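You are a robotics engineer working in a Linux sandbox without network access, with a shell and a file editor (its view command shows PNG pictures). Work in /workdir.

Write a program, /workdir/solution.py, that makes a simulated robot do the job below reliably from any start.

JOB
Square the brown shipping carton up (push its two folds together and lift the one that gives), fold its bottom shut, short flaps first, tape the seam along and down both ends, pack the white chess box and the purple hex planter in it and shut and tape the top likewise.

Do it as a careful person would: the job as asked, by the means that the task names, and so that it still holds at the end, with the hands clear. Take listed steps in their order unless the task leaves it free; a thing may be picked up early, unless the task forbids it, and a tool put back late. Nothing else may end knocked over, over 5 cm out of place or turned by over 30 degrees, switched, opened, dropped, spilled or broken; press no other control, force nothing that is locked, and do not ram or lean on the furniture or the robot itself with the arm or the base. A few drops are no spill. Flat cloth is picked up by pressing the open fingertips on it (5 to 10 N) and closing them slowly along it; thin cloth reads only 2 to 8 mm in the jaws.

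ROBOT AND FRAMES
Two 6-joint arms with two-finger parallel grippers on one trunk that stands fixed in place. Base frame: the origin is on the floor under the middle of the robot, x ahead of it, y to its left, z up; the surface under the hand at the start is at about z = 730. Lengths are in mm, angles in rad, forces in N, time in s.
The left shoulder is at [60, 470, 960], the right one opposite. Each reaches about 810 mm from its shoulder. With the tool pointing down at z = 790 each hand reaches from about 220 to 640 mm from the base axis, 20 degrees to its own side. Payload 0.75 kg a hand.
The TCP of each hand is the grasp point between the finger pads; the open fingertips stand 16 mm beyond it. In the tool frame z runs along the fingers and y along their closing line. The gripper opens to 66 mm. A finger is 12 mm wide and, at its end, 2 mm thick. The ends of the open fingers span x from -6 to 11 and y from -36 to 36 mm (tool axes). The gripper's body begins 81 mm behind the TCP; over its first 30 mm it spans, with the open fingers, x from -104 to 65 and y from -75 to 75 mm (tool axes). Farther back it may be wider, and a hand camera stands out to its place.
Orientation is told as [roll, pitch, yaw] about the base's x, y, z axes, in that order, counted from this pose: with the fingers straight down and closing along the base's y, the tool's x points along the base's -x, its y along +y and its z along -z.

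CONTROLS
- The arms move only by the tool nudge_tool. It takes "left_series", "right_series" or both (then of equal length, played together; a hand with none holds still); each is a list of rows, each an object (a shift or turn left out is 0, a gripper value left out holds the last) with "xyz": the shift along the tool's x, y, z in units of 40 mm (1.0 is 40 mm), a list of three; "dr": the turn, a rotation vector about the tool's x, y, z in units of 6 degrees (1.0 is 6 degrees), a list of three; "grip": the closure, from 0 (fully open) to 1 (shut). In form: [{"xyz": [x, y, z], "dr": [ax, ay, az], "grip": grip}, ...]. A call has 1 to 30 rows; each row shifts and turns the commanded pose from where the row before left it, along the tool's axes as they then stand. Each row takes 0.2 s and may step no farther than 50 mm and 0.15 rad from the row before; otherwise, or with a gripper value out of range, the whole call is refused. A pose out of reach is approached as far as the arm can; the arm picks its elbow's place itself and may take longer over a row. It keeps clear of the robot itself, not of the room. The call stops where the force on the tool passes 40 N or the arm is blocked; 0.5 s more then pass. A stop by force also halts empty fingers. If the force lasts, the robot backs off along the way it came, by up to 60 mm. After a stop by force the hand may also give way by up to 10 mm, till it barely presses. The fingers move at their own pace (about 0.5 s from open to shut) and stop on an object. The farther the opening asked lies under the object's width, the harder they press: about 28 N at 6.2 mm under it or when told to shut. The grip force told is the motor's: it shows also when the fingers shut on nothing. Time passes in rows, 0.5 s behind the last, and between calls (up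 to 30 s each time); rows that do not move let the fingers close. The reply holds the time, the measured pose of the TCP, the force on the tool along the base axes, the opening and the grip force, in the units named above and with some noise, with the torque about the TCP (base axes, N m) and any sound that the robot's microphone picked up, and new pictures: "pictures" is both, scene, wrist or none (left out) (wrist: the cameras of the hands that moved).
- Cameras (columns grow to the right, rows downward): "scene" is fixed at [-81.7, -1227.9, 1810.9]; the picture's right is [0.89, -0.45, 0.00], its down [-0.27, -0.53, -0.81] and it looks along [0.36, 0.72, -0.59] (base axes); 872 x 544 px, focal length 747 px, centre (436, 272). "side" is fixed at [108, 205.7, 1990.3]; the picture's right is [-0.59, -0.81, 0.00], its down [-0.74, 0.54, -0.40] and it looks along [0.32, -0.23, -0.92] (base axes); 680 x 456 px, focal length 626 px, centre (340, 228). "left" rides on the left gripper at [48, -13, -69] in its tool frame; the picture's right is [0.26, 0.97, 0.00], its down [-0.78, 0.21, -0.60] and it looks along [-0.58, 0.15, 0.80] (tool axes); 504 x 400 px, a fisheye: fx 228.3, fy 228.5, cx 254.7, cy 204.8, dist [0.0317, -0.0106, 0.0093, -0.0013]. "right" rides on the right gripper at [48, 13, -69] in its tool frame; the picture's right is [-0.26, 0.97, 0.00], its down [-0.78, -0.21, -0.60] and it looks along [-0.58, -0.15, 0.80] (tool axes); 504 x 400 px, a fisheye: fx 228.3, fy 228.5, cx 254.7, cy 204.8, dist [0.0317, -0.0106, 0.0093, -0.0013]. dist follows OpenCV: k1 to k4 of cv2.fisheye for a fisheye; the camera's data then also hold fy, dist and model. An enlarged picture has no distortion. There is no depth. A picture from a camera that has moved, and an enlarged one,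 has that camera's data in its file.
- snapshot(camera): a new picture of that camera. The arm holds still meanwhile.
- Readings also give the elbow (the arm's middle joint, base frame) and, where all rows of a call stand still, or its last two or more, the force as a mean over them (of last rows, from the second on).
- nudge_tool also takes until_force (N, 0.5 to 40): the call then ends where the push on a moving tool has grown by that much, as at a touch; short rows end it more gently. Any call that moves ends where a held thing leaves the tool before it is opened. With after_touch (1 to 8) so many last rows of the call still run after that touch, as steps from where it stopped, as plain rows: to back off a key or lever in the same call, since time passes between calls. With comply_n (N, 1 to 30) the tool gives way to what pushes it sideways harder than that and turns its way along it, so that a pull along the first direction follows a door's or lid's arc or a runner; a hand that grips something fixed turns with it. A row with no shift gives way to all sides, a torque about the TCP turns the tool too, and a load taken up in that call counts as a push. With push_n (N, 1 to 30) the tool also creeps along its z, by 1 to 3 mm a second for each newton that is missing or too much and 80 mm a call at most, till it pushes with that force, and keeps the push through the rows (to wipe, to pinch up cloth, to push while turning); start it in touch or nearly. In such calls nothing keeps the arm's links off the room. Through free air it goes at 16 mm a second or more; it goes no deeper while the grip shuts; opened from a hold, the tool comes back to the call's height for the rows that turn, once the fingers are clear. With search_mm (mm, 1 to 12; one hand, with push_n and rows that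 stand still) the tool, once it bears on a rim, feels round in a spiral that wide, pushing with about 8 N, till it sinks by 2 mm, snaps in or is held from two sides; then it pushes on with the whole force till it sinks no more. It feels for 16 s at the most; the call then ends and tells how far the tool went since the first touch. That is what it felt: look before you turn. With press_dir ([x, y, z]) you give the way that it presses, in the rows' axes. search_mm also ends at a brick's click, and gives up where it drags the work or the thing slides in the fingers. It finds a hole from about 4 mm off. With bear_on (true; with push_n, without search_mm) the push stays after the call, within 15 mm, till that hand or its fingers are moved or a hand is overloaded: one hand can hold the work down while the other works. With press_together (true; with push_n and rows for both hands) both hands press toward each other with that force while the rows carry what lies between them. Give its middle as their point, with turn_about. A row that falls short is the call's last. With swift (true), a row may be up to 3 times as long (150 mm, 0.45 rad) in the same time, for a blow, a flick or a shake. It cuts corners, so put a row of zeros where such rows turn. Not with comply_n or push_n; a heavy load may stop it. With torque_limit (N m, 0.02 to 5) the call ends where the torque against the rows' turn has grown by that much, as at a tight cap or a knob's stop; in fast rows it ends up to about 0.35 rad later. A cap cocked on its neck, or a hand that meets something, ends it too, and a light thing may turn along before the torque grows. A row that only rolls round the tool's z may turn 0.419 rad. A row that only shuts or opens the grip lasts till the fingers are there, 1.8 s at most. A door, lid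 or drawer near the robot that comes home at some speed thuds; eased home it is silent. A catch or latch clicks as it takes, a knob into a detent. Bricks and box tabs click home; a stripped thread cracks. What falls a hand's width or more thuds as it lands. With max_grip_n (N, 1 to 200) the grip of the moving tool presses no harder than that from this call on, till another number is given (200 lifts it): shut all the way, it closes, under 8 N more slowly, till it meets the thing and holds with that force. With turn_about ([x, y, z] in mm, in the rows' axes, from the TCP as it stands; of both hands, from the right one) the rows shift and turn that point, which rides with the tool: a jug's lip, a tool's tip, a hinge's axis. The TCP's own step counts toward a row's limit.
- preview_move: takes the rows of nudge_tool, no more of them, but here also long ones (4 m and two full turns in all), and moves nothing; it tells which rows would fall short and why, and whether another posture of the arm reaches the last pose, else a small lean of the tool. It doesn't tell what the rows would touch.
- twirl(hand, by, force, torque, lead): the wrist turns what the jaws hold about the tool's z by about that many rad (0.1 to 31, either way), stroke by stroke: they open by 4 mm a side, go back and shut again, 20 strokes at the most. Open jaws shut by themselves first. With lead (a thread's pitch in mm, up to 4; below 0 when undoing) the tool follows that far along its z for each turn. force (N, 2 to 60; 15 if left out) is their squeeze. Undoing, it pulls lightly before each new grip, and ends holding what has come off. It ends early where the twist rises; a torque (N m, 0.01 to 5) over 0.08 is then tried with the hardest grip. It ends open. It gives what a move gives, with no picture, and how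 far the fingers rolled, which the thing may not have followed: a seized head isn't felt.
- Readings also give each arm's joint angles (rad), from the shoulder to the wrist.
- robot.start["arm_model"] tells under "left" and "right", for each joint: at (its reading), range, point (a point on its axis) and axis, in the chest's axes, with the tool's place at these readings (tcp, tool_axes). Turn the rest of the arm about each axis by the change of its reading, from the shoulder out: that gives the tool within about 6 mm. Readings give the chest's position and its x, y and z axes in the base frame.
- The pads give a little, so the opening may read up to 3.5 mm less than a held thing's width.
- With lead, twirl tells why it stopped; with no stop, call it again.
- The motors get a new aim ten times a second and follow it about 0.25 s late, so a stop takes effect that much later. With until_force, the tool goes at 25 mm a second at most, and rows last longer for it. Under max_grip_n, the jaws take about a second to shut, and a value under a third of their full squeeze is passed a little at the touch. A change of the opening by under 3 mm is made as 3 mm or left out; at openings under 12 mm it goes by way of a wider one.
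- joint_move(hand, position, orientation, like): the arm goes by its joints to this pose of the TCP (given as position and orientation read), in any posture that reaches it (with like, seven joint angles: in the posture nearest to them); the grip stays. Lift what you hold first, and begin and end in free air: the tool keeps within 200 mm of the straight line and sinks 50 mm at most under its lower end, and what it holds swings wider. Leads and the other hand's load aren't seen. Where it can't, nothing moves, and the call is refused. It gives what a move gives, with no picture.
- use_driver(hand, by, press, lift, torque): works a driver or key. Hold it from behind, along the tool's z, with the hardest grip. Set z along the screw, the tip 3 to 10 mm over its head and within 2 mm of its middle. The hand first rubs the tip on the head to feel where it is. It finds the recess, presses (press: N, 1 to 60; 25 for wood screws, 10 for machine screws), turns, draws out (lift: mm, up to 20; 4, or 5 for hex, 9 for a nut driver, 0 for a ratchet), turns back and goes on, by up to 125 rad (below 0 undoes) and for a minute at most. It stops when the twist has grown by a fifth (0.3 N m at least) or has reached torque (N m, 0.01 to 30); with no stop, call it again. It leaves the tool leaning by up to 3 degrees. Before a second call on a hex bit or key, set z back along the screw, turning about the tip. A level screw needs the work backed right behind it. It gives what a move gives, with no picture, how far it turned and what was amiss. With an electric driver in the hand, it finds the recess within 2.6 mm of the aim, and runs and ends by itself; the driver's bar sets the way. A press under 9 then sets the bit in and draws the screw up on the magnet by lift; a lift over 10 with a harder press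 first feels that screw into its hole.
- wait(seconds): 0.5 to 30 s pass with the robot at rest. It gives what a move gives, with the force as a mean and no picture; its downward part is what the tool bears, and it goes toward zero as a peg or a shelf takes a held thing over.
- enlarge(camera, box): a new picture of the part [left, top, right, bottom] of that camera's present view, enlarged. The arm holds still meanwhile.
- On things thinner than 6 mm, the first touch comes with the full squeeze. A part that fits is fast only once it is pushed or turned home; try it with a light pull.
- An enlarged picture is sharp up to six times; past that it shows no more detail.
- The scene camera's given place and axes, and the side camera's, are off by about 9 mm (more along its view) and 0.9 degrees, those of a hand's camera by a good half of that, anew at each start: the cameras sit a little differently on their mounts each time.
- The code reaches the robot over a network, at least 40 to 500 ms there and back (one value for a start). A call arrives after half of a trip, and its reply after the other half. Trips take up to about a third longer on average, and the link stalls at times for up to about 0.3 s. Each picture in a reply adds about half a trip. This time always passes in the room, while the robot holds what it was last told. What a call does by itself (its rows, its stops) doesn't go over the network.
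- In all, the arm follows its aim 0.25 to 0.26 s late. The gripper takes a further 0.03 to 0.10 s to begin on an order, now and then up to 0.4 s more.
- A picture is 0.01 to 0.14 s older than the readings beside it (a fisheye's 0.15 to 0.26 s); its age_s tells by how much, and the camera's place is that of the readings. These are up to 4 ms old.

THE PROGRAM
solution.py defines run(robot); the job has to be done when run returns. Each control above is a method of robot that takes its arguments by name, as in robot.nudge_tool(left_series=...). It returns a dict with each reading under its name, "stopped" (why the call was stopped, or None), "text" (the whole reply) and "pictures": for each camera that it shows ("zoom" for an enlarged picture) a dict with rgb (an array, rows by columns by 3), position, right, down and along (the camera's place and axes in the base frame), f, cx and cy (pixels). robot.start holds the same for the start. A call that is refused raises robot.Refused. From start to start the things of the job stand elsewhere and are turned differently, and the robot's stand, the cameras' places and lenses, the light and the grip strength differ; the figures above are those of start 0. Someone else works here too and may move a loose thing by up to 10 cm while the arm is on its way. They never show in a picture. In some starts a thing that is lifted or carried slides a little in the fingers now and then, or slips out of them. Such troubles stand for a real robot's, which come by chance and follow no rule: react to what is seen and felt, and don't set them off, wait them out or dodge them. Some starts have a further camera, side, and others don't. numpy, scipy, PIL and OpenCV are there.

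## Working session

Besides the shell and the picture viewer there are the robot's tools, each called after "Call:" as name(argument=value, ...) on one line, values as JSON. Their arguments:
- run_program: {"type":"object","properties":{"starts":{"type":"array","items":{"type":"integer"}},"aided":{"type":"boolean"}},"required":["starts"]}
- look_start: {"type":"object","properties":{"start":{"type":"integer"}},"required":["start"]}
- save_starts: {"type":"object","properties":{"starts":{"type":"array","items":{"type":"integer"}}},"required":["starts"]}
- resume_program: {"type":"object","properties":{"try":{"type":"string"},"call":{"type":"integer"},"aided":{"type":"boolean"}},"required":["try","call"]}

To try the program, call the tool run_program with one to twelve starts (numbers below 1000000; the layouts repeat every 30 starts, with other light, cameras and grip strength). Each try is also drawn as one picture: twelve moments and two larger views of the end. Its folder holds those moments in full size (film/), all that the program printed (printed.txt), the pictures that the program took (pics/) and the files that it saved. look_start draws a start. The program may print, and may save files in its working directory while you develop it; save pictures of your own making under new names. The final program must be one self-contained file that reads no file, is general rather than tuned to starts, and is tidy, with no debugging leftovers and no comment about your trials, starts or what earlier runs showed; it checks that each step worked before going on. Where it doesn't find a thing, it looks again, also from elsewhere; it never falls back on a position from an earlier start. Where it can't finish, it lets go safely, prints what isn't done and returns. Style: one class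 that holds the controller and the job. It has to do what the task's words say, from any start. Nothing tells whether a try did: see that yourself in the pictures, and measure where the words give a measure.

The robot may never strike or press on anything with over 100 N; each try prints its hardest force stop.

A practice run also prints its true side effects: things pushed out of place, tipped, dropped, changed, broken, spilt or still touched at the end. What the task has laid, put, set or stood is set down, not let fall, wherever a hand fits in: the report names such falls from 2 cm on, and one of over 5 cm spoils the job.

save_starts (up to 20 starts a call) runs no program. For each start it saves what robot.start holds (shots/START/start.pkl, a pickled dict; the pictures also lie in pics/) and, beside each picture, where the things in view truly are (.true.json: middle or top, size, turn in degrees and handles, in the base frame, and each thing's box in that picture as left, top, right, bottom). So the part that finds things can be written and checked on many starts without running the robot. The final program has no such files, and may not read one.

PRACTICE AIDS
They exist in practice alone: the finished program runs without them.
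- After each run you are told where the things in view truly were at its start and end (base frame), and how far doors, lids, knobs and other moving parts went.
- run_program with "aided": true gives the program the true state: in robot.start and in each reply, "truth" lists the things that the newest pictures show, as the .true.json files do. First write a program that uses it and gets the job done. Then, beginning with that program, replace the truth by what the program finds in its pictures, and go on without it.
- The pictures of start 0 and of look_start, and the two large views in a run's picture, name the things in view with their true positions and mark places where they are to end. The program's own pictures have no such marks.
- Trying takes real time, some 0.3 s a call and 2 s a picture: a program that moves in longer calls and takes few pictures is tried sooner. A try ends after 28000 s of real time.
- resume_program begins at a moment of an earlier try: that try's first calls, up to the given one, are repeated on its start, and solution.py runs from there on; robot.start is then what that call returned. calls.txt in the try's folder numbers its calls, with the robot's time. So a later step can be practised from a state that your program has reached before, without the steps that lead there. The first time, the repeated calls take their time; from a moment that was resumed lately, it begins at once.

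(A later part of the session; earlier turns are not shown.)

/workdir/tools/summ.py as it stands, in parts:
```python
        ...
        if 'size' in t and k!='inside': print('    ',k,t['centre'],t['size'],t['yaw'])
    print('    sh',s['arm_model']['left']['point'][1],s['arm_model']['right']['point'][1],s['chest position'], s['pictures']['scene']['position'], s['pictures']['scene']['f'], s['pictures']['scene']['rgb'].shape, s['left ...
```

View /workdir/view/scenes0.png

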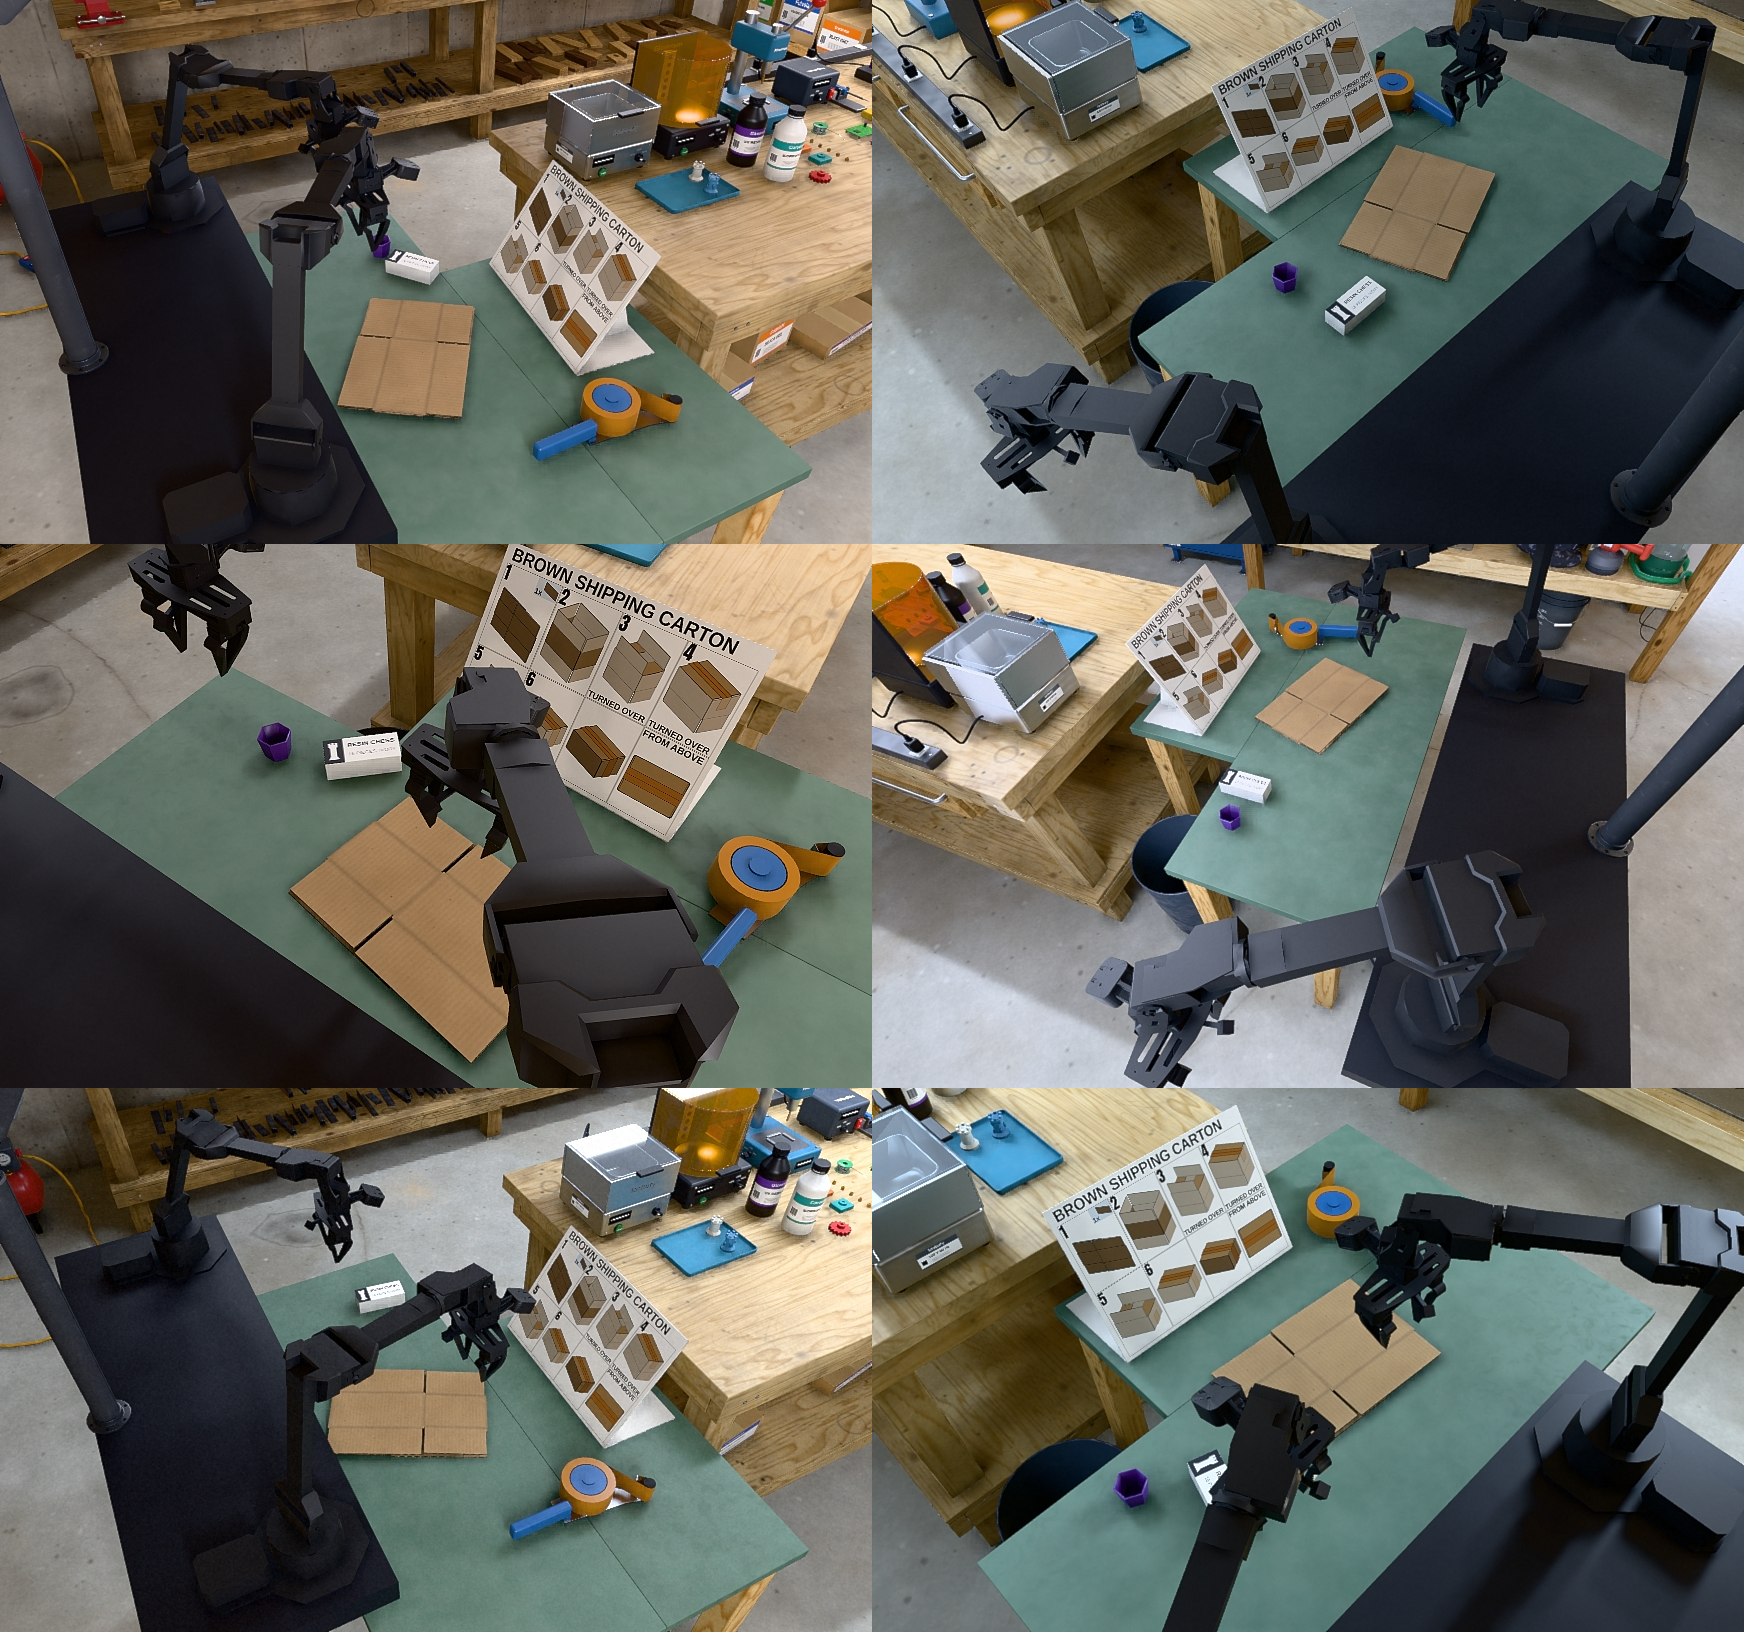

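```bash
cd /workdir; cat > solution.py <<'E'
import numpy as np, json, os, sys, time
from PIL import Image
def run(robot):
    print(os.getcwd(), os.listdir('.'), sys.version)
    print([a for a in dir(robot) if not a.startswith('_')])
    for k,v in robot.start.items():
        if k=='truth': print(json.dumps(v)[:6000])
    r=robot.enlarge(camera='side', box=[160,0,400,210])
    print(r['text']); print({k:(v if k!='rgb' else v.shape) for k,v in r['pictures']['zoom'].items()})
    r=robot.enlarge(camera='side', box=[390,40,510,160])
    r=robot.enlarge(camera='scene', box=[520,360,700,480])
    r=robot.enlarge(camera='scene', box=[325,285,490,430])
    r=robot.enlarge(camera='scene', box=[330,380,410,430])
    r=robot.enlarge(camera='scene', box=[360,220,450,295])
    print(r.keys())
E
```

```text
(no output)
```

Call:
run_program(starts=[0], aided=true)

```text
start 0: the program ran to its end; ended at 1 s after 6 calls; force stops 0; side effects: none; picture: runs/003_start0/film.png
truly, at the start (base frame, mm): white chess box middle [529.0, 107.0, 749.0], turned -51.0 degrees; brown shipping carton inside top [405.0, -76.0, 803.0], turned -123.0 degrees; purple hex planter middle [491.0, 216.0, 751.0], turned -12.0 degrees; brown shipping carton back bottom flap middle [294.0, -171.0, 741.0], turned to 0.0 degrees (shut 90.0, open 0.0); brown shipping carton front bottom flap middle [370.0, -53.0, 732.0], turned to 0.0 degrees (shut 90.0, open 0.0); brown shipping carton left bottom flap middle [393.0, -26.0, 738.0], turned to 0.0 degrees (shut 90.0, open 0.0); brown shipping carton back wall middle [366.0, -218.0, 741.0], turned to 178.0 degrees (shut 90.0, open 0.0); brown shipping carton right bottom flap middle [278.0, -202.0, 734.0], turned to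 -0.0 degrees (shut 90.0, open 0.0); brown shipping carton left wall middle [462.0, -71.0, 738.0], turned to 2.0 degrees (shut 90.0, open 0.0); brown shipping carton right wall middle [347.0, -247.0, 734.0], turned to 2.0 degrees (shut 90.0, open 0.0); brown shipping carton back top flap middle [439.0, -265.0, 741.0], turned to 0.0 degrees (shut 90.0, open 0.0); brown shipping carton front top flap middle [515.0, -148.0, 732.0], turned to 0.0 degrees (shut 90.0, open 0.0); brown shipping carton left top flap middle [531.0, -116.0, 738.0], turned to 0.0 degrees (shut 90.0, open 0.0); brown shipping carton right top flap middle [416.0, -292.0, 734.0], turned to -0.0 degrees (shut 90.0, open 0.0)
truly, at the end (base frame, mm): white chess box middle [529.0, 107.0, 749.0], turned -51.0 degrees; brown shipping carton inside top [405.0, -76.0, 803.0], turned -123.0 degrees; purple hex planter middle [491.0, 216.0, 751.0], turned -12.0 degrees; brown shipping carton back bottom flap middle [294.0, -171.0, 741.0], turned to 0.0 degrees (shut 90.0, open 0.0); brown shipping carton front bottom flap middle [370.0, -53.0, 732.0], turned to 0.0 degrees (shut 90.0, open 0.0); brown shipping carton left bottom flap middle [393.0, -26.0, 738.0], turned to 0.0 degrees (shut 90.0, open 0.0); brown shipping carton back wall middle [366.0, -218.0, 741.0], turned to 178.0 degrees (shut 90.0, open 0.0); brown shipping carton right bottom flap middle [278.0, -202.0, 734.0], turned to -0.0 degrees (shut 90.0, open 0.0); brown shipping carton left wall middle [462.0, -71.0, 738.0], turned to 2.0 degrees (shut 90.0, open 0.0); brown shipping carton right wall middle [347.0, -247.0, 734.0], turned to 2.0 degrees (shut 90.0, open 0.0); brown shipping carton back top flap middle [439.0, -265.0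, 741.0], turned to 0.0 degrees (shut 90.0, open 0.0); brown shipping carton front top flap middle [515.0, -148.0, 732.0], turned to 0.0 degrees (shut 90.0, open 0.0); brown shipping carton left top flap middle [531.0, -116.0, 738.0], turned to 0.0 degrees (shut 90.0, open 0.0); brown shipping carton right top flap middle [416.0, -292.0, 734.0], turned to -0.0 degrees (shut 90.0, open 0.0)
truly, parts that move: brown shipping carton back bottom flap turns from 90 (shut) to 0 (open) degrees: 0 at the start, 0 to 0 on the way, 0 at the end; brown shipping carton front bottom flap turns from 90 (shut) to 0 (open) degrees: 0 at the start, 0 to 0 on the way, 0 at the end; brown shipping carton left bottom flap turns from 90 (shut) to 0 (open) degrees: 0 at the start, 0 to 0 on the way, 0 at the end; brown shipping carton back wall turns from 90 (shut) to 0 (open) degrees: 178 at the start, 178 to 178 on the way, 178 at the end; brown shipping carton right bottom flap turns from 90 (shut) to 0 (open) degrees: -0 at the start, -0 to -0 on the way, -0 at the end; brown shipping carton left wall turns from 90 (shut) to 0 (open) degrees: 2 at the start, 2 to 2 on the way, 2 at the end; brown shipping carton right wall turns from 90 (shut) to 0 (open) degrees: 2 at the start, 2 to 2 on the way, 2 at the end; brown shipping carton back top flap turns from 90 (shut) to 0 (open) degrees: 0 at the start, 0 to 0 on the way, 0 at the end
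"pivot": [400.0, -73.0, 732.0], "now": 0.0, "shut_open": [90.0, 0.0]}, {"name": "brown shipping carton left bottom flap", "centre": [393.0, -26.0, 738.0], "handles": [[358.0, -30.0, 739.0]], "moves": "turns", "axis": [-0.54, -0.84, 0.03], "pivot": [423.0, -46.0, 738.0], "now": 0.0, "shut_open": [90.0, 0.0]}, {"name": "brown shipping carton back wall", "centre": [366.0, -218.0, 741.0], "moves": "turns", "axis": [-0.84, 0.54, 0.0], "pivot": [309.0, -306.0, 739.0], "now": 178.0, "shut_open": [90.0, 0.0]}, {"name": "brown shipping carton right bottom flap", "centre": [278.0, -202.0, 734.0], "handles": [[267.0, -169.0, 733.0]], "moves": "turns", "axis": [0.54, 0.84, -0.03], "pivot": [308.0, -222.0, 734.0], "now": -0.0, "shut_open": [90.0, 0.0]}, {"name": "brown shipping carton left wall", "centre": [462.0, -71.0, 738.0], "moves": "turns", "axis": [-0.84, 0.54, 0.0], "pivot": [424.0, -130.0, 739.0], "now": 2.0, "shut_open": [90.0, 0.0]}, {"name": "brown shipping carton right wall", "centre": [347.0, -247.0, 734.0], "moves": "turns", "axis": [-0.84, 0.54, 0.0], "pivot": [385.0, -189.0, 733.0], "now": 2.0, "shut_open": [90.0, 0.0]}, {"name": "brown shipping carton back top flap", "centre": [439.0, -265.0, 741.0], "handles": [[462.0, -280.0, 741.0]], "moves": "turns", "axis": [0.54, 0.84, 0.0], "pivot": [409.0, -245.0, 741.0], "now": 0.0, "shut_open": [90.0, 0.0]}, {"name": "brown shipping carton front top flap", "centre": [515.0, -148.0, 732.0], "handles": [[538.0, -162.0, 732.0]], "moves": "turns", "axis": [-0.54, -0.84, 0.0], "pivot": [485.0, -128.0, 732.0], "now": 0.0, "shut_open": [90.0, 0.0]}, {"name": "brown shipping carton left top flap", "centre": [531.0, -116.0, 738.0], "handles": [[554.0, -131.0, 738.0]], "moves": "turns", "axis": [0.54, 0.84, -0.03], "pivot": [501.0,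 -97.0, 738.0], "now": 0.0, "shut_open": [90.0, 0.0]}, {"name": "brown shipping carton right top flap", "centre": [416.0, -292.0, 734.0], "handles": [[439.0, -307.0, 734.0]], "moves": "turns", "axis": [-0.54, -0.84, 0.03], "pivot": [386.0, -273.0, 734.0], "now": -0.0, "shut_open": [90.0, 0.0]}]
2.17 times; it has an f, cx and cy of its own
{'position': array([ 108. ,  205.7, 1990.3]), 'right': array([-0.5886, -0.8084,  0.    ]), 'down': array([-0.7413,  0.5397, -0.3989]), 'along': array([ 0.3225, -0.2348, -0.917 ]), 'f': 1360.2, 'cx': 470.3, 'cy': 495.1, 'age_s': 0.112, 'rgb': (456, 680, 3)}
dict_keys(['stopped', 'text', '7.25 times; it has an f, cx and cy of its own', 'truth', 'pictures'])
```

```bash
cd /workdir; ls -R runs/003_start0 | head -50; head -c 1200 runs/003_start0/printed.txt; cat runs/003_start0/calls.txt; python3 -c "
from PIL import Image
import glob
fs=sorted(glob.glob('runs/003_start0/pics/*zoom*.png'))
print(fs)
W=Image.new('RGB',(872*2,544*3))
for j,f in enumerate(fs): W.paste(Image.open(f),((j%2)*872,(j//2)*544))
W.save('view/a.png')
"
```

```text
runs/003_start0:
calls.txt
film
film.png
pics
printed.txt
solution.py

runs/003_start0/film:
00_0s.png
01_0s.png
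02_0s.png
03_0s.png
04_0s.png
05_0s.png
06_1s.png
07_1s.png
08_1s.png
09_1s.png
10_1s.png
11_1s.png

runs/003_start0/pics:
000_left.json
000_left.png
000_right.json
000_right.png
000_scene.json
000_scene.png
000_side.json
000_side.png
001_zoom.json
001_zoom.png
002_zoom.json
002_zoom.png
003_zoom.json
003_zoom.png
004_zoom.json
004_zoom.png
005_zoom.json
005_zoom.png
006_zoom.json
006_zoom.png
/workdir/runs/003_start0 ['.link', 'solution.py', 'printed.txt', 'pics'] 3.13.15 (main, Aug  5 2026, 12:25:43) [GCC 15.3.0]
['Refused', 'start']
[{"name": "white chess box", "centre": [529.0, 107.0, 749.0], "size": [120.0, 52.0, 38.0], "yaw": -51.0, "tilt": 0, "foot_top_z": [730.0, 768.0]}, {"name": "brown shipping carton inside", "top": [405.0, -76.0, 803.0], "size": [198.0, 128.0], "yaw": -123.0}, {"name": "purple hex planter", "centre": [491.0, 216.0, 751.0], "size": [56.0, 48.0, 42.0], "yaw": -12.0, "tilt": 0, "foot_top_z": [730.0, 772.0]}, {"name": "brown shipping carton back bottom flap", "centre": [294.0, -171.0, 741.0], "handles": [[253.0, -184.0, 741.0]], "moves": "turns", "axis": [-0.54, -0.84, 0.0], "pivot": [324.0, -190.0, 741.0], "now": 0.0, "shut_open": [90.0, 0.0]}, {"name": "brown shipping carton front bottom flap", "centre": [370.0, -53.0, 732.0], "handles": [[366.0, -10.0, 732.0]], "moves": "turns", "axis": [0.54, 0.84, 0.0], "pivot": [400.0, -73.0, 732.0], "now": 0.0, "shut_open": [90.0, 0.0]}, {"name": "brown shipping carton left bottom flap", "centre": [393.0, -26.0, 738.0], "handles": [[358.0, -30.0, 739.0]], "moves": "turns", "axis": [-0.54, -0.84, 0.03], "pi1 0.1 s enlarge
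2 0.2 s enlarge
3 0.3 s enlarge
4 0.4 s enlarge
5 0.5 s enlarge
6 0.6 s enlarge
['runs/003_start0/pics/001_zoom.png', 'runs/003_start0/pics/002_zoom.png', 'runs/003_start0/pics/003_zoom.png', 'runs/003_start0/pics/004_zoom.png', 'runs/003_start0/pics/005_zoom.png', 'runs/003_start0/pics/006_zoom.png']
```

View /workdir/view/a.png

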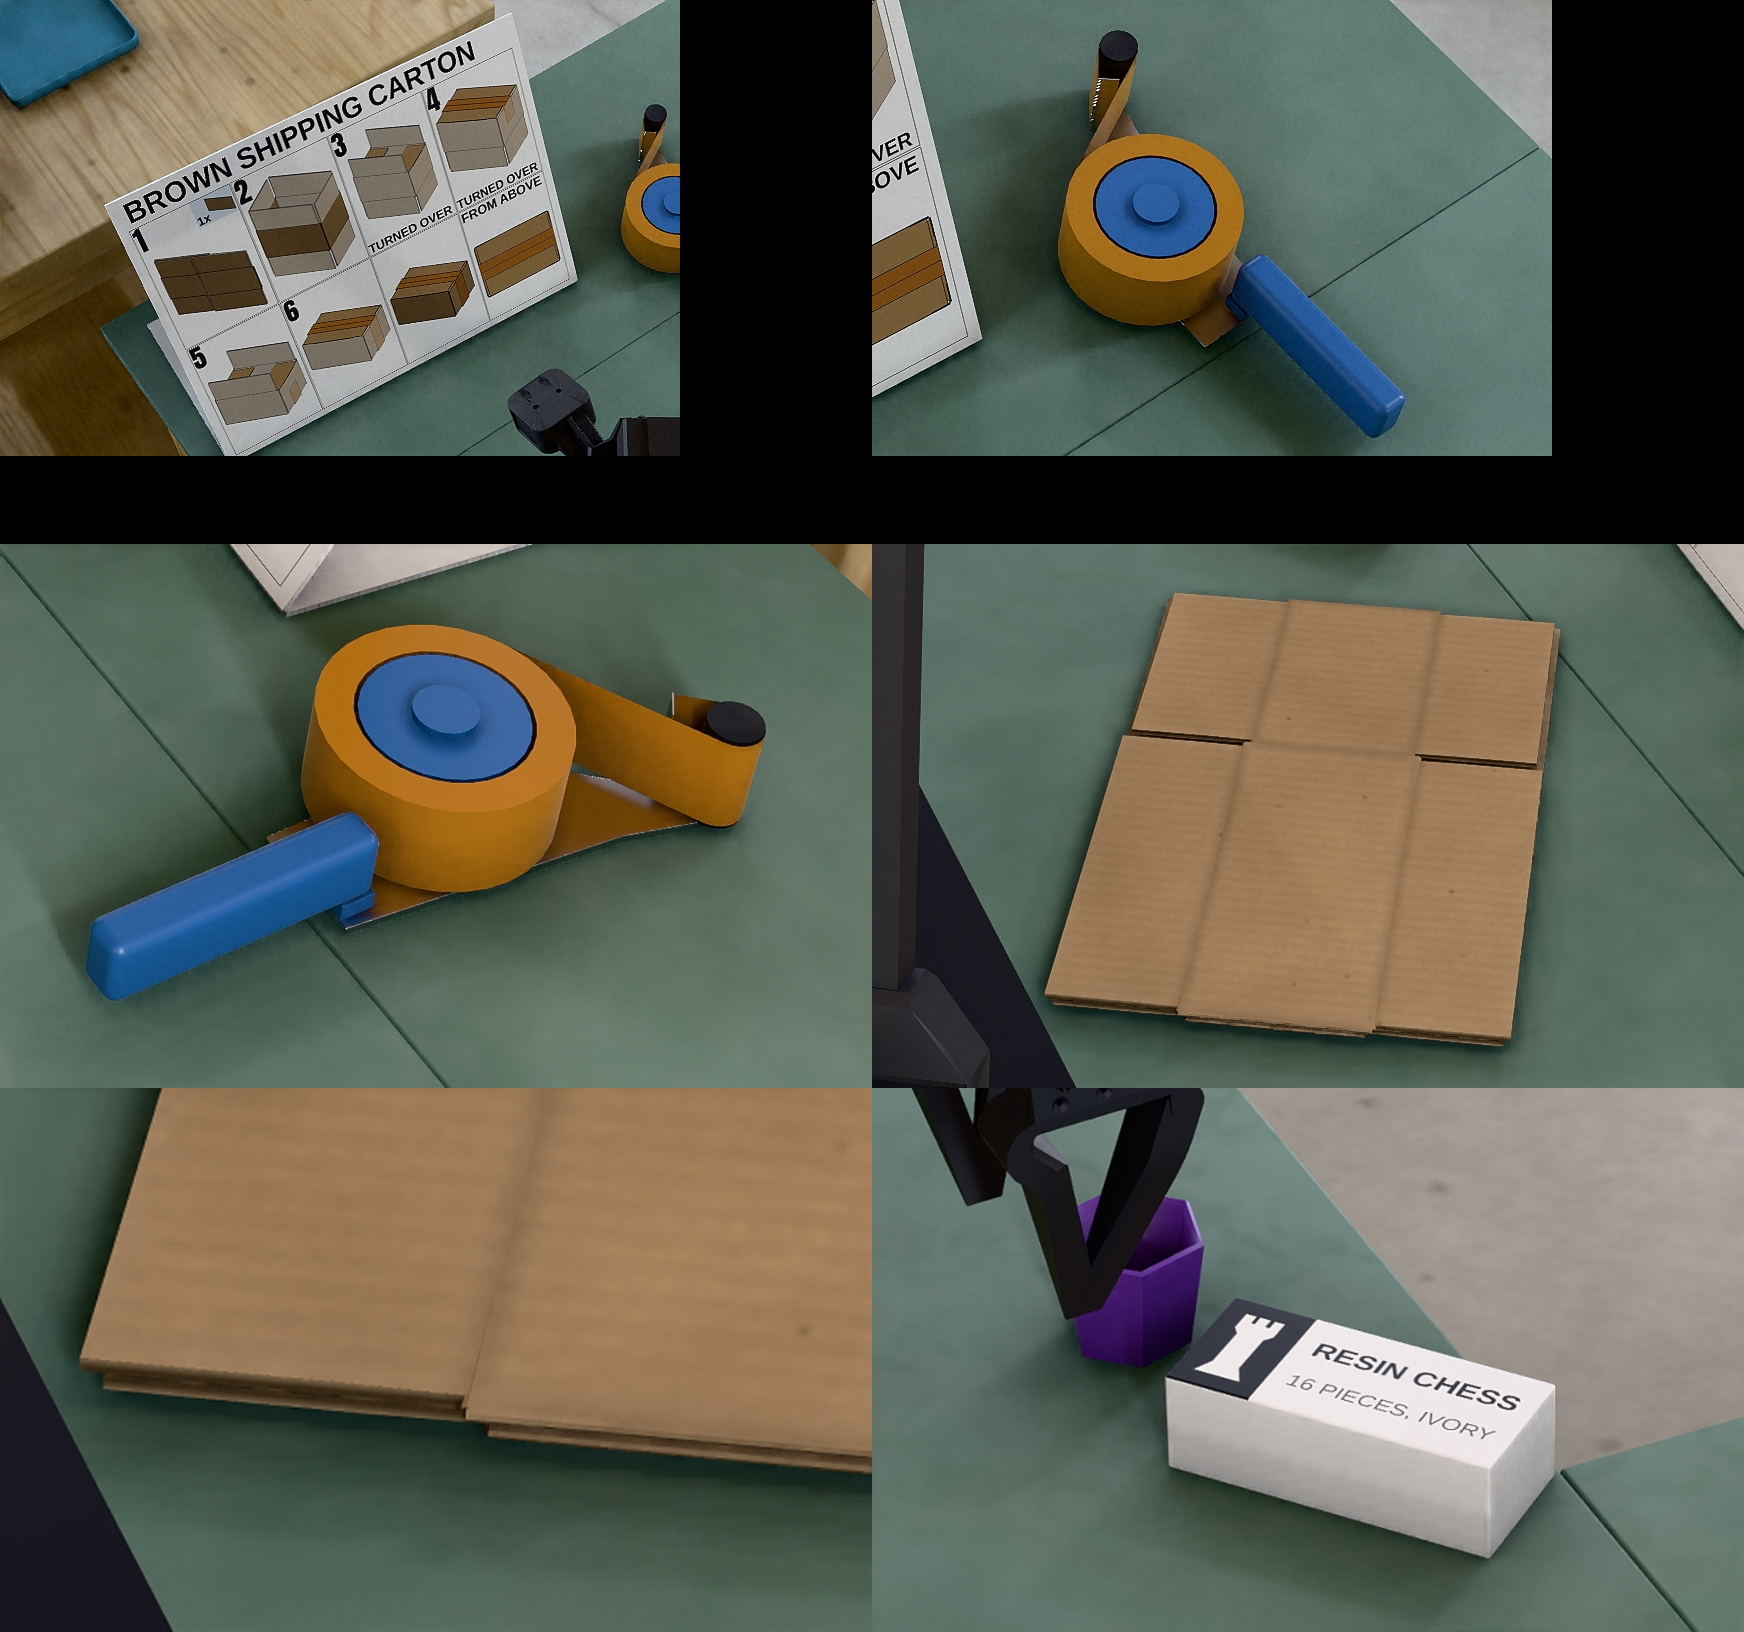

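```bash
mkdir -p /workdir/dev; cd /workdir; cat > dev/lib.py <<'E'
import numpy as np, json, time, pickle, os
from scipy.spatial.transform import Rotation as Rot
np.set_printoptions(precision=2, suppress=True, linewidth=200)
A=lambda *a: np.array(a if len(a)>1 else a[0],float)
R0=np.diag([-1.,1,-1])
D=np.pi/180
def unit(v): v=np.asarray(v,float); return v/np.linalg.norm(v)
def rot(axis,ang): return Rot.from_rotvec(unit(axis)*ang).as_matrix()
def Rz(a): return rot([0,0,1],a)
def Ry(a): return rot([0,1,0],a)
def Rx(a): return rot([1,0,0],a)
def from_rpy(o): return Rot.from_euler('xyz',o).as_matrix()@R0
def to_rpy(R): return Rot.from_matrix(R@R0).as_euler('xyz')
def rv(R): return Rot.from_matrix(R).as_rotvec()
def frame(z,y):
    z=unit(z); y=np.asarray(y,float); y=unit(y-z*(y@z)); return np.column_stack([np.cross(y,z),y,z])
SH={'left':A(60,470,960),'right':A(60,-470,960)}
LO=A(-3.054,-1.815,0.035,-3.054,-1.832,-3.054); HI=A(3.054,1.2217,3.106,3.054,2.199,3.054)
L1,L2,L3,OFF=305.94,300.,200.,0.1974
def fk(h,q):
    s=1 if h=='right' else -1
    R=Rz(s*q[0]); el=SH[h]+R@Ry(q[1]+OFF)@A(0,0,L1)
    R=R@Ry(q[1]+q[2]); w=el+R@A(0,0,L2)
    R=R@Rz(s*q[3])@Ry(q[4])@Rz(s*q[5])
    return w+R[:,2]*L3,R,el,w
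def ik(h,p,R,near=None):
    s=1 if h=='right' else -1
    w=p-R[:,2]*L3-SH[h]; az=np.arctan2(w[1],w[0]); r=np.hypot(w[0],w[1]); d=np.linalg.norm(w)
    c=(d*d-L1*L1-L2*L2)/(2*L1*L2)
    if abs(c)>1: return None
    e=np.arccos(c); a=np.arctan2(r,w[2])-np.arctan2(L2*np.sin(e),L1+L2*np.cos(e))
    q2=a-OFF; q3=e+OFF
    M=(Rz(az)@Ry(q2+q3)).T@R
    b=np.arccos(np.clip(M[2,2],-1,1)); al=np.arctan2(M[1,2],M[0,2]); ga=np.arctan2(M[2,1],-M[2,0])
    wrap=lambda x:(x+np.pi)%(2*np.pi)-np.pi
    sols=[A(s*az,q2,q3,s*al,b,s*ga),A(s*az,q2,q3,s*wrap(al+np.pi),-b,s*wrap(ga+np.pi))]
    if near is None: return sols[0]
    return min(sols,key=lambda q:np.abs(q-near).sum())
def margin(q): return -9 if q is None else min((q-LO).min(),(HI-q).min())
def short(n): return n.replace('brown shipping carton ','').replace(' flap','')
class Ctl:
    def __init__(s,robot):
        s.r=robot; s.last=dict(robot.start); s.truth={}; s.take(robot.start); s.n=0
        s.cmd={h:s.pose(h) for h in SH}; s.t0=time.time()
    def take(s,r):
        for k,v in r.items():
            if k!='pictures': s.last[k]=v
        for t in r.get('truth',[]) or []: s.truth[short(t['name'])]=t
        s.pics=r.get('pictures',{}) or {}
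        return r
    def pose(s,h): return A(s.last[h+'_position']),from_rpy(s.last[h+'_orientation'])
    def q(s,h): return np.delete(A(s.last[h+'_joint angles']),2)
    def force(s,h): return A(s.last[h+'_force'])
    def call(s,name,**k):
        s.n+=1
        return s.take(getattr(s.r,name)(**k))
    def st(s,tag='',hands=('left','right')):
        out=f"[{s.n} t={s.last['clock']:.1f}] {tag}"
        for h in hands:
            p,R=s.pose(h); pc,Rc=s.cmd[h]
            out+=f" | {h[0]} p{np.round(p).astype(int)} e{np.round(p-pc,1)} a{np.round(rv(R@Rc.T)/D,1)} F{np.round(s.force(h),1)} w{s.last[h+'_width']}"
        print(out, s.last.get('stopped') or '')
    def angles(s):
        o=[]
        for k in ['left wall','right wall','back wall','left bottom','right bottom','front bottom','back bottom','left top','right top','front top','back top']:
            if k in s.truth: o.append(f"{''.join(w[0] for w in k.split())}={s.truth[k]['now']:.0f}")
        return ' '.join(o)
    def path(s,way,mm=30,rad=0.12,n=None):
        """way: {hand:[(p,R[,grip]),...]} -> dense pose lists of equal length"""
        out={h:[] for h in way}; cur={h:s.cmd[h] for h in way}
        for i in range(max(len(w) for w in way.values())):
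            tg={h:(w[i] if i<len(w) and w[i] is not None else cur[h]) for h,w in way.items()}
            tg={h:((cur[h][0] if t[0] is None else A(t[0])),(cur[h][1] if t[1] is None else t[1]))+tuple(t[2:]) for h,t in tg.items()}
            k=n or max(1,*[int(np.ceil(max(np.linalg.norm(t[0]-cur[h][0])/mm,np.linalg.norm(rv(cur[h][1].T@t[1]))/rad)-1e-6)) for h,t in tg.items()])
            for h,t in tg.items():
                p0,Ra=cur[h][:2]; w=rv(Ra.T@t[1])
                for j in range(1,k+1):
                    out[h].append((p0+(t[0]-p0)*j/k,Ra@Rot.from_rotvec(w*j/k).as_matrix())+tuple(t[2:]))
                cur[h]=t[:2]
        return out
    def rows(s,start,poses):
        p,R=start; rows=[]
        for t in poses:
            row={'xyz':(R.T@(t[0]-p)/40).tolist(),'dr':(rv(R.T@t[1])/(6*D)).tolist()}
            if len(t)>2 and t[2] is not None: row['grip']=float(t[2])
            rows.append(row); p,R=t[:2]
        return rows
    def go(s,left=None,right=None,mm=30,rad=0.12,n=None,**kw):
        way={h:(w if isinstance(w,list) else [w]) for h,w in (('left',left),('right',right)) if w is not None}
        P=s.path(way,mm,rad,n); N=len(next(iter(P.values())))
        for i in range(0,N,30):
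            a={h+'_series':s.rows(s.cmd[h],P[h][i:i+30]) for h in P}
            k=dict(kw)
            if i+30<N: k.pop('pictures',None)
            r=s.call('nudge_tool',**a,**k)
            for h in P: s.cmd[h]=P[h][i:i+30][-1][:2]
            if r['stopped']: break
        return r
    def zoom(s,cam,pt,half=200):
        c=s.r.start['pictures'].get(cam) if cam not in getattr(s,'cams',{}) else s.cams[cam]
        if c is None:
            c=s.call('snapshot',camera=cam)['pictures'][cam]; s.cams=getattr(s,'cams',{}); s.cams[cam]=c
        d=A(pt)-c['position']; z=d@c['along']; u=c['cx']+c['f']*(d@c['right'])/z; v=c['cy']+c['f']*(d@c['down'])/z
        H,W=c['rgb'].shape[:2]; b=min(half*c['f']/z,H/2-1); a=min(b*W/H,W/2-1)
        u=np.clip(u,a,W-a); v=np.clip(v,b,H-b)
        return s.call('enlarge',camera=cam,box=[int(u-a),int(v-b),int(u+a),int(v+b)])
E
python3 - <<'E'
import sys; sys.path.insert(0,'/workdir/dev')
from lib import *
for i in (0,1):
  s=pickle.load(open(f'/workdir/shots/{i}/start.pkl','rb'))
  for h in SH:
    q=np.delete(A(s[h+'_joint angles']),2); p,R,el,w=fk(h,q)
    print(p-A(s[h+'_position']), rv(R@from_rpy(s[h+'_orientation']).T)/D, ik(h,A(s[h+'_position']),from_rpy(s[h+'_orientation']))-q)
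E
cat > solution.py <<'E'
import sys; sys.path.insert(0,'/workdir/dev')
from lib import *
def run(robot):
    c=Ctl(robot); c.st('start')
    def T(tag):
        c.st(tag+f' rt={time.time()-c.t0:.1f}',['right'])
    for i in range(3):
        r=c.go(right=(None,None)); T('zero')
    print(r['text']); print(r.keys())
    c.go(right=(A(400,-450,900),R0)); T('move')
    for i in range(2):
        r=c.go(right=(None,None)); T('zero')
    c.go(right=(A(400,-450,780),R0,1)); T('move')
    c.go(right=(A(400,-450,760),R0,1)); T('move')
    for z in (750,745,740,735,730,725):
        r=c.go(right=(A(400,-450,z),R0,1)); T('down')
    for i in range(2):
        r=c.go(right=(None,None)); T('zero')
    c.go(right=(A(400,-450,780),R0,1)); T('up')
    r=c.go(right=(A(400,-450,700),R0,1),mm=5,until_force=3); T('touch'); print(r['text'])
    c.cmd['right']=c.pose('right')
    r=c.go(right=(None,None)); T('zero')
    c.go(right=(A(400,-450,780),R0,1)); T('up')
    c.go(right=(A(450,-580,900),R0,0),pictures='wrist'); T('look')
    c.go(right=(A(550,-580,860),Ry(0.6)@R0,0),pictures='wrist'); T('look')
    r=c.call('enlarge',camera='right',box=[150,30,400,230]); print(r['text'])
    c.go(right=(A(550,-700,860),Rz(0.8)@R0,0),pictures='wrist'); T('look')
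    r=c.call('enlarge',camera='right',box=[150,30,400,230]); print(r['text'])
    print(c.truth.get('blue tape gun'))
    r=c.call('preview_move',right_series=[{'xyz':[-10,0,0]}]); print(r['text'])
E
```

```text
[ 0.37 -0.21 -0.69] [0.07 0.08 0.01] [ 0. -0.  0. -0. -0.  0.]
[ 0.52 -0.25 -0.6 ] [-0.03  0.08 -0.  ] [ 0. -0.  0. -0.  0.  0.]
[ 0.33  0.56 -0.35] [ 0.12  0.05 -0.06] [-0. -0.  0.  0.  0. -0.]
[ 0.1  -0.31 -0.63] [-0.01  0.07  0.01] [ 0. -0. -0. -0.  0.  0.]
```

Call:
run_program(starts=[0], aided=true)

```text
start 0: the program ran to its end; ended at 26 s after 26 calls; force stops 1, the hardest at 43 N; side effects: none; picture: runs/004_start0/film.png
truly, at the start (base frame, mm): white chess box middle [529.0, 107.0, 749.0], turned -51.0 degrees; brown shipping carton inside top [405.0, -76.0, 803.0], turned -123.0 degrees; purple hex planter middle [491.0, 216.0, 751.0], turned -12.0 degrees; brown shipping carton back bottom flap middle [294.0, -171.0, 741.0], turned to 0.0 degrees (shut 90.0, open 0.0); brown shipping carton front bottom flap middle [370.0, -53.0, 732.0], turned to 0.0 degrees (shut 90.0, open 0.0); brown shipping carton left bottom flap middle [393.0, -26.0, 738.0], turned to 0.0 degrees (shut 90.0, open 0.0); brown shipping carton back wall middle [366.0, -218.0, 741.0], turned to 178.0 degrees (shut 90.0, open 0.0); brown shipping carton right bottom flap middle [278.0, -202.0, 734.0], turned to -0.0 degrees (shut 90.0, open 0.0); brown shipping carton left wall middle [462.0, -71.0, 738.0], turned to 2.0 degrees (shut 90.0, open 0.0); brown shipping carton right wall middle [347.0, -247.0, 734.0], turned to 2.0 degrees (shut 90.0, open 0.0); brown shipping carton back top flap middle [439.0, -265.0, 741.0], turned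 to 0.0 degrees (shut 90.0, open 0.0); brown shipping carton front top flap middle [515.0, -148.0, 732.0], turned to 0.0 degrees (shut 90.0, open 0.0); brown shipping carton left top flap middle [531.0, -116.0, 738.0], turned to 0.0 degrees (shut 90.0, open 0.0); brown shipping carton right top flap middle [416.0, -292.0, 734.0], turned to -0.0 degrees (shut 90.0, open 0.0)
truly, at the end (base frame, mm): white chess box middle [529.0, 107.0, 749.0], turned -51.0 degrees; brown shipping carton inside top [405.0, -76.0, 803.0], turned -123.0 degrees; purple hex planter middle [491.0, 216.0, 751.0], turned -12.0 degrees; blue tape gun middle [637.0, -497.0, 759.0], turned 1.0 degrees; brown shipping carton left bottom flap middle [393.0, -26.0, 738.0], turned to 0.0 degrees (shut 90.0, open 0.0); brown shipping carton front bottom flap middle [370.0, -53.0, 732.0], turned to 0.0 degrees (shut 90.0, open 0.0); brown shipping carton left wall middle [462.0, -71.0, 738.0], turned to 2.0 degrees (shut 90.0, open 0.0); brown shipping carton back bottom flap middle [294.0, -171.0, 741.0], turned to 0.0 degrees (shut 90.0, open 0.0); brown shipping carton left top flap middle [531.0, -116.0, 738.0], turned to 0.0 degrees (shut 90.0, open 0.0); brown shipping carton front top flap middle [515.0, -148.0, 732.0], turned to 0.0 degrees (shut 90.0, open 0.0); brown shipping carton right top flap middle [416.0, -292.0, 734.0], turned to -0.0 degrees (shut 90.0, open 0.0); brown shipping carton right bottom flap middle [278.0, -202.0, 734.0], turned to -0.0 degrees (shut 90.0, open 0.0); brown shipping carton back wall middle [366.0, -218.0, 741.0], turned to 178.0 degrees (shut 90.0, open 0.0)
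truly, parts that move: brown shipping carton back bottom flap turns from 90 (shut) to 0 (open) degrees: 0 at the start, 0 to 0 on the way, 0 at the end; brown shipping carton front bottom flap turns from 90 (shut) to 0 (open) degrees: 0 at the start, 0 to 0 on the way, 0 at the end; brown shipping carton left bottom flap turns from 90 (shut) to 0 (open) degrees: 0 at the start, 0 to 0 on the way, 0 at the end; brown shipping carton back wall turns from 90 (shut) to 0 (open) degrees: 178 at the start, 178 to 178 on the way, 178 at the end; brown shipping carton right bottom flap turns from 90 (shut) to 0 (open) degrees: -0 at the start, -0 to -0 on the way, -0 at the end; brown shipping carton left wall turns from 90 (shut) to 0 (open) degrees: 2 at the start, 2 to 2 on the way, 2 at the end; brown shipping carton right wall turns from 90 (shut) to 0 (open) degrees: 2 at the start, 2 to 2 on the way, 2 at the end; brown shipping carton back top flap turns from 90 (shut) to 0 (open) degrees: 0 at the start, 0 to 0 on the way, 0 at the end
] F[-3.6 -1.  15.5] w0.0 
[15 t=14.8] zero rt=14.2 | r p[ 401 -445  746] e[ 1.4  4.9 21.1] a[ 0.9 -0.6  0.2] F[-4.5 -0.3 16.1] w0.0 
[16 t=15.5] zero rt=14.9 | r p[ 401 -445  746] e[ 1.4  4.8 21.1] a[ 0.9 -0.7  0.2] F[-4.9 -0.3 16.1] w0.0 
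[17 t=16.5] up rt=15.9 | r p[ 397 -446  791] e[-2.8  4.5 10.8] a[0.9 0.2 0.3] F[ 2.4  0.  -5. ] w0.0 
[18 t=17.8] touch rt=17.5 | r p[ 398 -445  788] e[-2.3  4.6 87.7] a[0.9 0.1 0.3] F[ 0.4 -0.1 -4.2] w0.0 stopped in row 3 (right hand): the force on the tool changed by as much as was asked; the commanded pose now lies on the row's line, as far along as the tool got
clock: 17.8
left_position: [338.2, 105.2, 1044.7]
left_orientation: [0.019, 0.01, -0.002]
left_force: [1.3, -2.2, 1.5]
left_torque: [0.02, 0.02, -0.03]
left_width: 65.9
left_grip_force: 0.0
left_joint angles: [0.922, 0.372, 0.0, 1.11, -0.002, 1.682, 0.918]
left_elbow: [160.1, 338.9, 1218.2]
right_position: [397.7, -445.4, 787.7]
right_orientation: [0.016, 0.002, 0.005]
right_force: [0.4, -0.1, -4.2]
right_torque: [0.02, -0.1, 0.05]
right_width: 0.0
right_grip_force: 0.1
right_joint angles: [0.063, 0.333, 0.0, 2.145, 0.026, 0.665, 0.035]
right_elbow: [213.9, -460.0, 1224.0]
right joints allow a turn about the tool's z of: [2.967, -2.967]
chest position: [-0.0, -0.1, 960.1]
chest axes: [[1.0, 0.0, 0.0], [0.0, 1.0, 0.0], [0.0, 0.0, 1.0]]
stops so far: 1, the hardest at 43 N
stopped in row 3 (right hand): the force on the tool changed by as much as was asked; the commanded pose now lies on the row's line, as far along as the tool got
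[19 t=18.5] zero rt=18.2 | r p[ 398 -445  788] e[0.  0.  0.1] a[0. 0. 0.] F[ 2.6  0.9 -4.3] w0.0 
[20 t=19.3] up rt=18.9 | r p[ 400 -448  785] e[-0.5  1.6  4.6] a[ 0.2 -0.2  0.4] F[-6.8 -1.   2.6] w0.0 
[21 t=21.3] look rt=21.7 | r p[ 448 -578  897] e[-2.4  2.1 -3.4] a[ 0.3  0.4 -0.3] F[-3.2  1.1 -2.6] w65.9 
[22 t=23.1] look rt=24.1 | r p[ 543 -583  866] e[-7.2 -2.9  6.4] a[ 0.4 -2.9 -0.7] F[-16.3   3.4   1. ] w65.9 
1.43 times; it has an f, cx and cy of its own
[24 t=25.5] look rt=28.4 | r p[ 542 -699  855] e[-8.2  0.9 -5.1] a[ 0.9 -1.8 -0.4] F[14.4 -6.2 -2.4] w65.9 
1.43 times; it has an f, cx and cy of its own
{'name': 'blue tape gun', 'centre': [637.0, -497.0, 759.0], 'size': [307.0, 125.0, 58.0], 'yaw': 1.0, 'tilt': 0, 'foot_top_z': [730.0, 788.0], 'handles': [[544.0, -517.0, 759.0]]}
right hand would fall short: row 1 (row 1: the arm is stretched; short by 240.0 mm and 0.0 rad; no clear posture reaches the last pose from here)
```

```bash
cd /workdir; cat > tools/mont.py <<'E'
#!/usr/bin/env python3
"""mont.py RUN [pattern ...] [-c cols] [-w cellwidth]: montage of a run's pictures -> view/a.png"""
import sys, glob, os, re
from PIL import Image, ImageDraw
a=sys.argv[1:]; cols=3; w=480; out='view/a.png'; pats=[]; lo=-1; hi=1e9
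while a:
    x=a.pop(0)
    if x=='-c': cols=int(a.pop(0))
    elif x=='-w': w=int(a.pop(0))
    elif x=='-o': out=a.pop(0)
    elif x=='-r': lo=int(a.pop(0)); hi=int(a.pop(0))
    else: pats.append(x)
run=pats.pop(0)
d=sorted(glob.glob('/workdir/runs/*'))[-1] if run=='L' else sorted(glob.glob(f'/workdir/runs/{run}*'))[0]
fs=[]
for p in pats or ['']:
    fs+=sorted(glob.glob(f'{d}/{p}') if '/' in p else glob.glob(f'{d}/pics/*{p}*.png'))
def num(f):
    m=re.match(r'\d+',os.path.basename(f)); return int(m.group()) if m else 0
fs=[f for f in fs if lo<=num(f)<=hi]
ims=[Image.open(f).convert('RGB') for f in fs]
ims=[i.resize((w,int(i.height*w/i.width)),Image.LANCZOS) for i in ims]
h=max(i.height for i in ims); rows=(len(ims)+cols-1)//cols
W=Image.new('RGB',(w*min(cols,len(ims)),h*rows))
for j,(f,i) in enumerate(zip(fs,ims)):
    ImageDraw.Draw(i).text((3,2),os.path.basename(f)[:-4],fill=(255,255,0))
    W.paste(i,((j%cols)*w,(j//cols)*h))
W.save('/workdir/'+out); print(d,len(fs),W.size)
E
chmod +x tools/mont.py; grep '^\[' runs/004_start0/printed.txt | head -16; tools/mont.py L right zoom -r 1 99
```

```text
[0 t=0.0] start | l p[ 338  105 1045] e[0. 0. 0.] a[0. 0. 0.] F[-0.7  0.1 -0.6] w65.9 | r p[ 334 -111 1027] e[0. 0. 0.] a[0. 0. 0.] F[-0.5  0.1  0. ] w65.9 
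[1 t=0.8] zero rt=0.7 | r p[ 335 -111 1027] e[0.3 0.  0. ] a[ 0.  -0.1  0. ] F[2.4 1.1 0.4] w65.9 
[2 t=1.6] zero rt=1.4 | r p[ 335 -111 1027] e[0.3 0.  0. ] a[ 0.  -0.1  0. ] F[0.3 2.  1.3] w65.9 
[3 t=2.3] zero rt=2.0 | r p[ 335 -111 1027] e[0.3 0.  0. ] a[ 0.  -0.1  0. ] F[1.9 1.6 1.1] w65.9 
[4 t=5.5] move rt=4.3 | r p[ 400 -446  903] e[0.3 4.4 3.4] a[ 0.7 -0.2 -0.1] F[2.1 1.2 4.2] w65.9 
[5 t=6.3] zero rt=6.0 | r p[ 400 -445  902] e[0.3 4.6 2. ] a[ 0.8 -0.4  0. ] F[3.  0.4 3.1] w65.9 
[6 t=7.0] zero rt=6.6 | r p[ 400 -446  902] e[-0.1  4.5  1.7] a[ 0.8 -0.4  0. ] F[2.1 0.6 3.1] w65.9 
[7 t=8.4] move rt=7.7 | r p[ 401 -444  783] e[1.4 5.6 3. ] a[ 1.2 -0.4  0.1] F[1.1 1.4 2.8] w0.0 
[8 t=9.3] move rt=8.4 | r p[ 401 -445  762] e[1.4 5.3 2.1] a[ 1.2 -0.5  0. ] F[1.9 0.2 2.8] w0.0 
[9 t=10.0] down rt=9.0 | r p[ 401 -445  752] e[1.2 4.8 2. ] a[ 1.  -0.5  0.1] F[1.6 0.2 3. ] w0.0 
[10 t=10.8] down rt=9.7 | r p[ 400 -445  746] e[0.  4.7 1.3] a[ 1.  -0.3  0.1] F[-1.3 -1.2  4.8] w0.0 
[11 t=11.6] down rt=11.0 | r p[ 400 -445  746] e[0.2 4.6 6. ] a[ 1.  -0.3  0.1] F[-6.7 -1.2 21.3] w0.0 
[12 t=12.3] down rt=11.8 | r p[ 400 -446  746] e[ 0.3  4.5 10.8] a[ 1.  -0.3  0.1] F[-14.4  -0.9  33.6] w0.0 
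[13 t=13.2] down rt=12.7 | r p[ 401 -445  746] e[ 1.2  4.9 16.4] a[ 0.9 -0.6  0.2] F[-0.2 -0.7  1. ] w0.0 stopped in row 1 (right hand): the force on the tool passed its limit at 43 N (the readings are from after the stop); the commanded pose is now the measured one
[14 t=14.0] down rt=13.4 | r p[ 401 -445  746] e[ 1.4  4.9 21.1] a[ 0.9 -0.6  0.2] F[-3.6 -1.  15.5] w0.0 
[15 t=14.8] zero rt=14.2 | r p[ 401 -445  746] e[ 1.4  4.9 21.1] a[ 0.9 -0.6  0.2] F[-4.5 -0.3 16.1] w0.0 
/workdir/runs/004_start0 5 (1440, 960)
```

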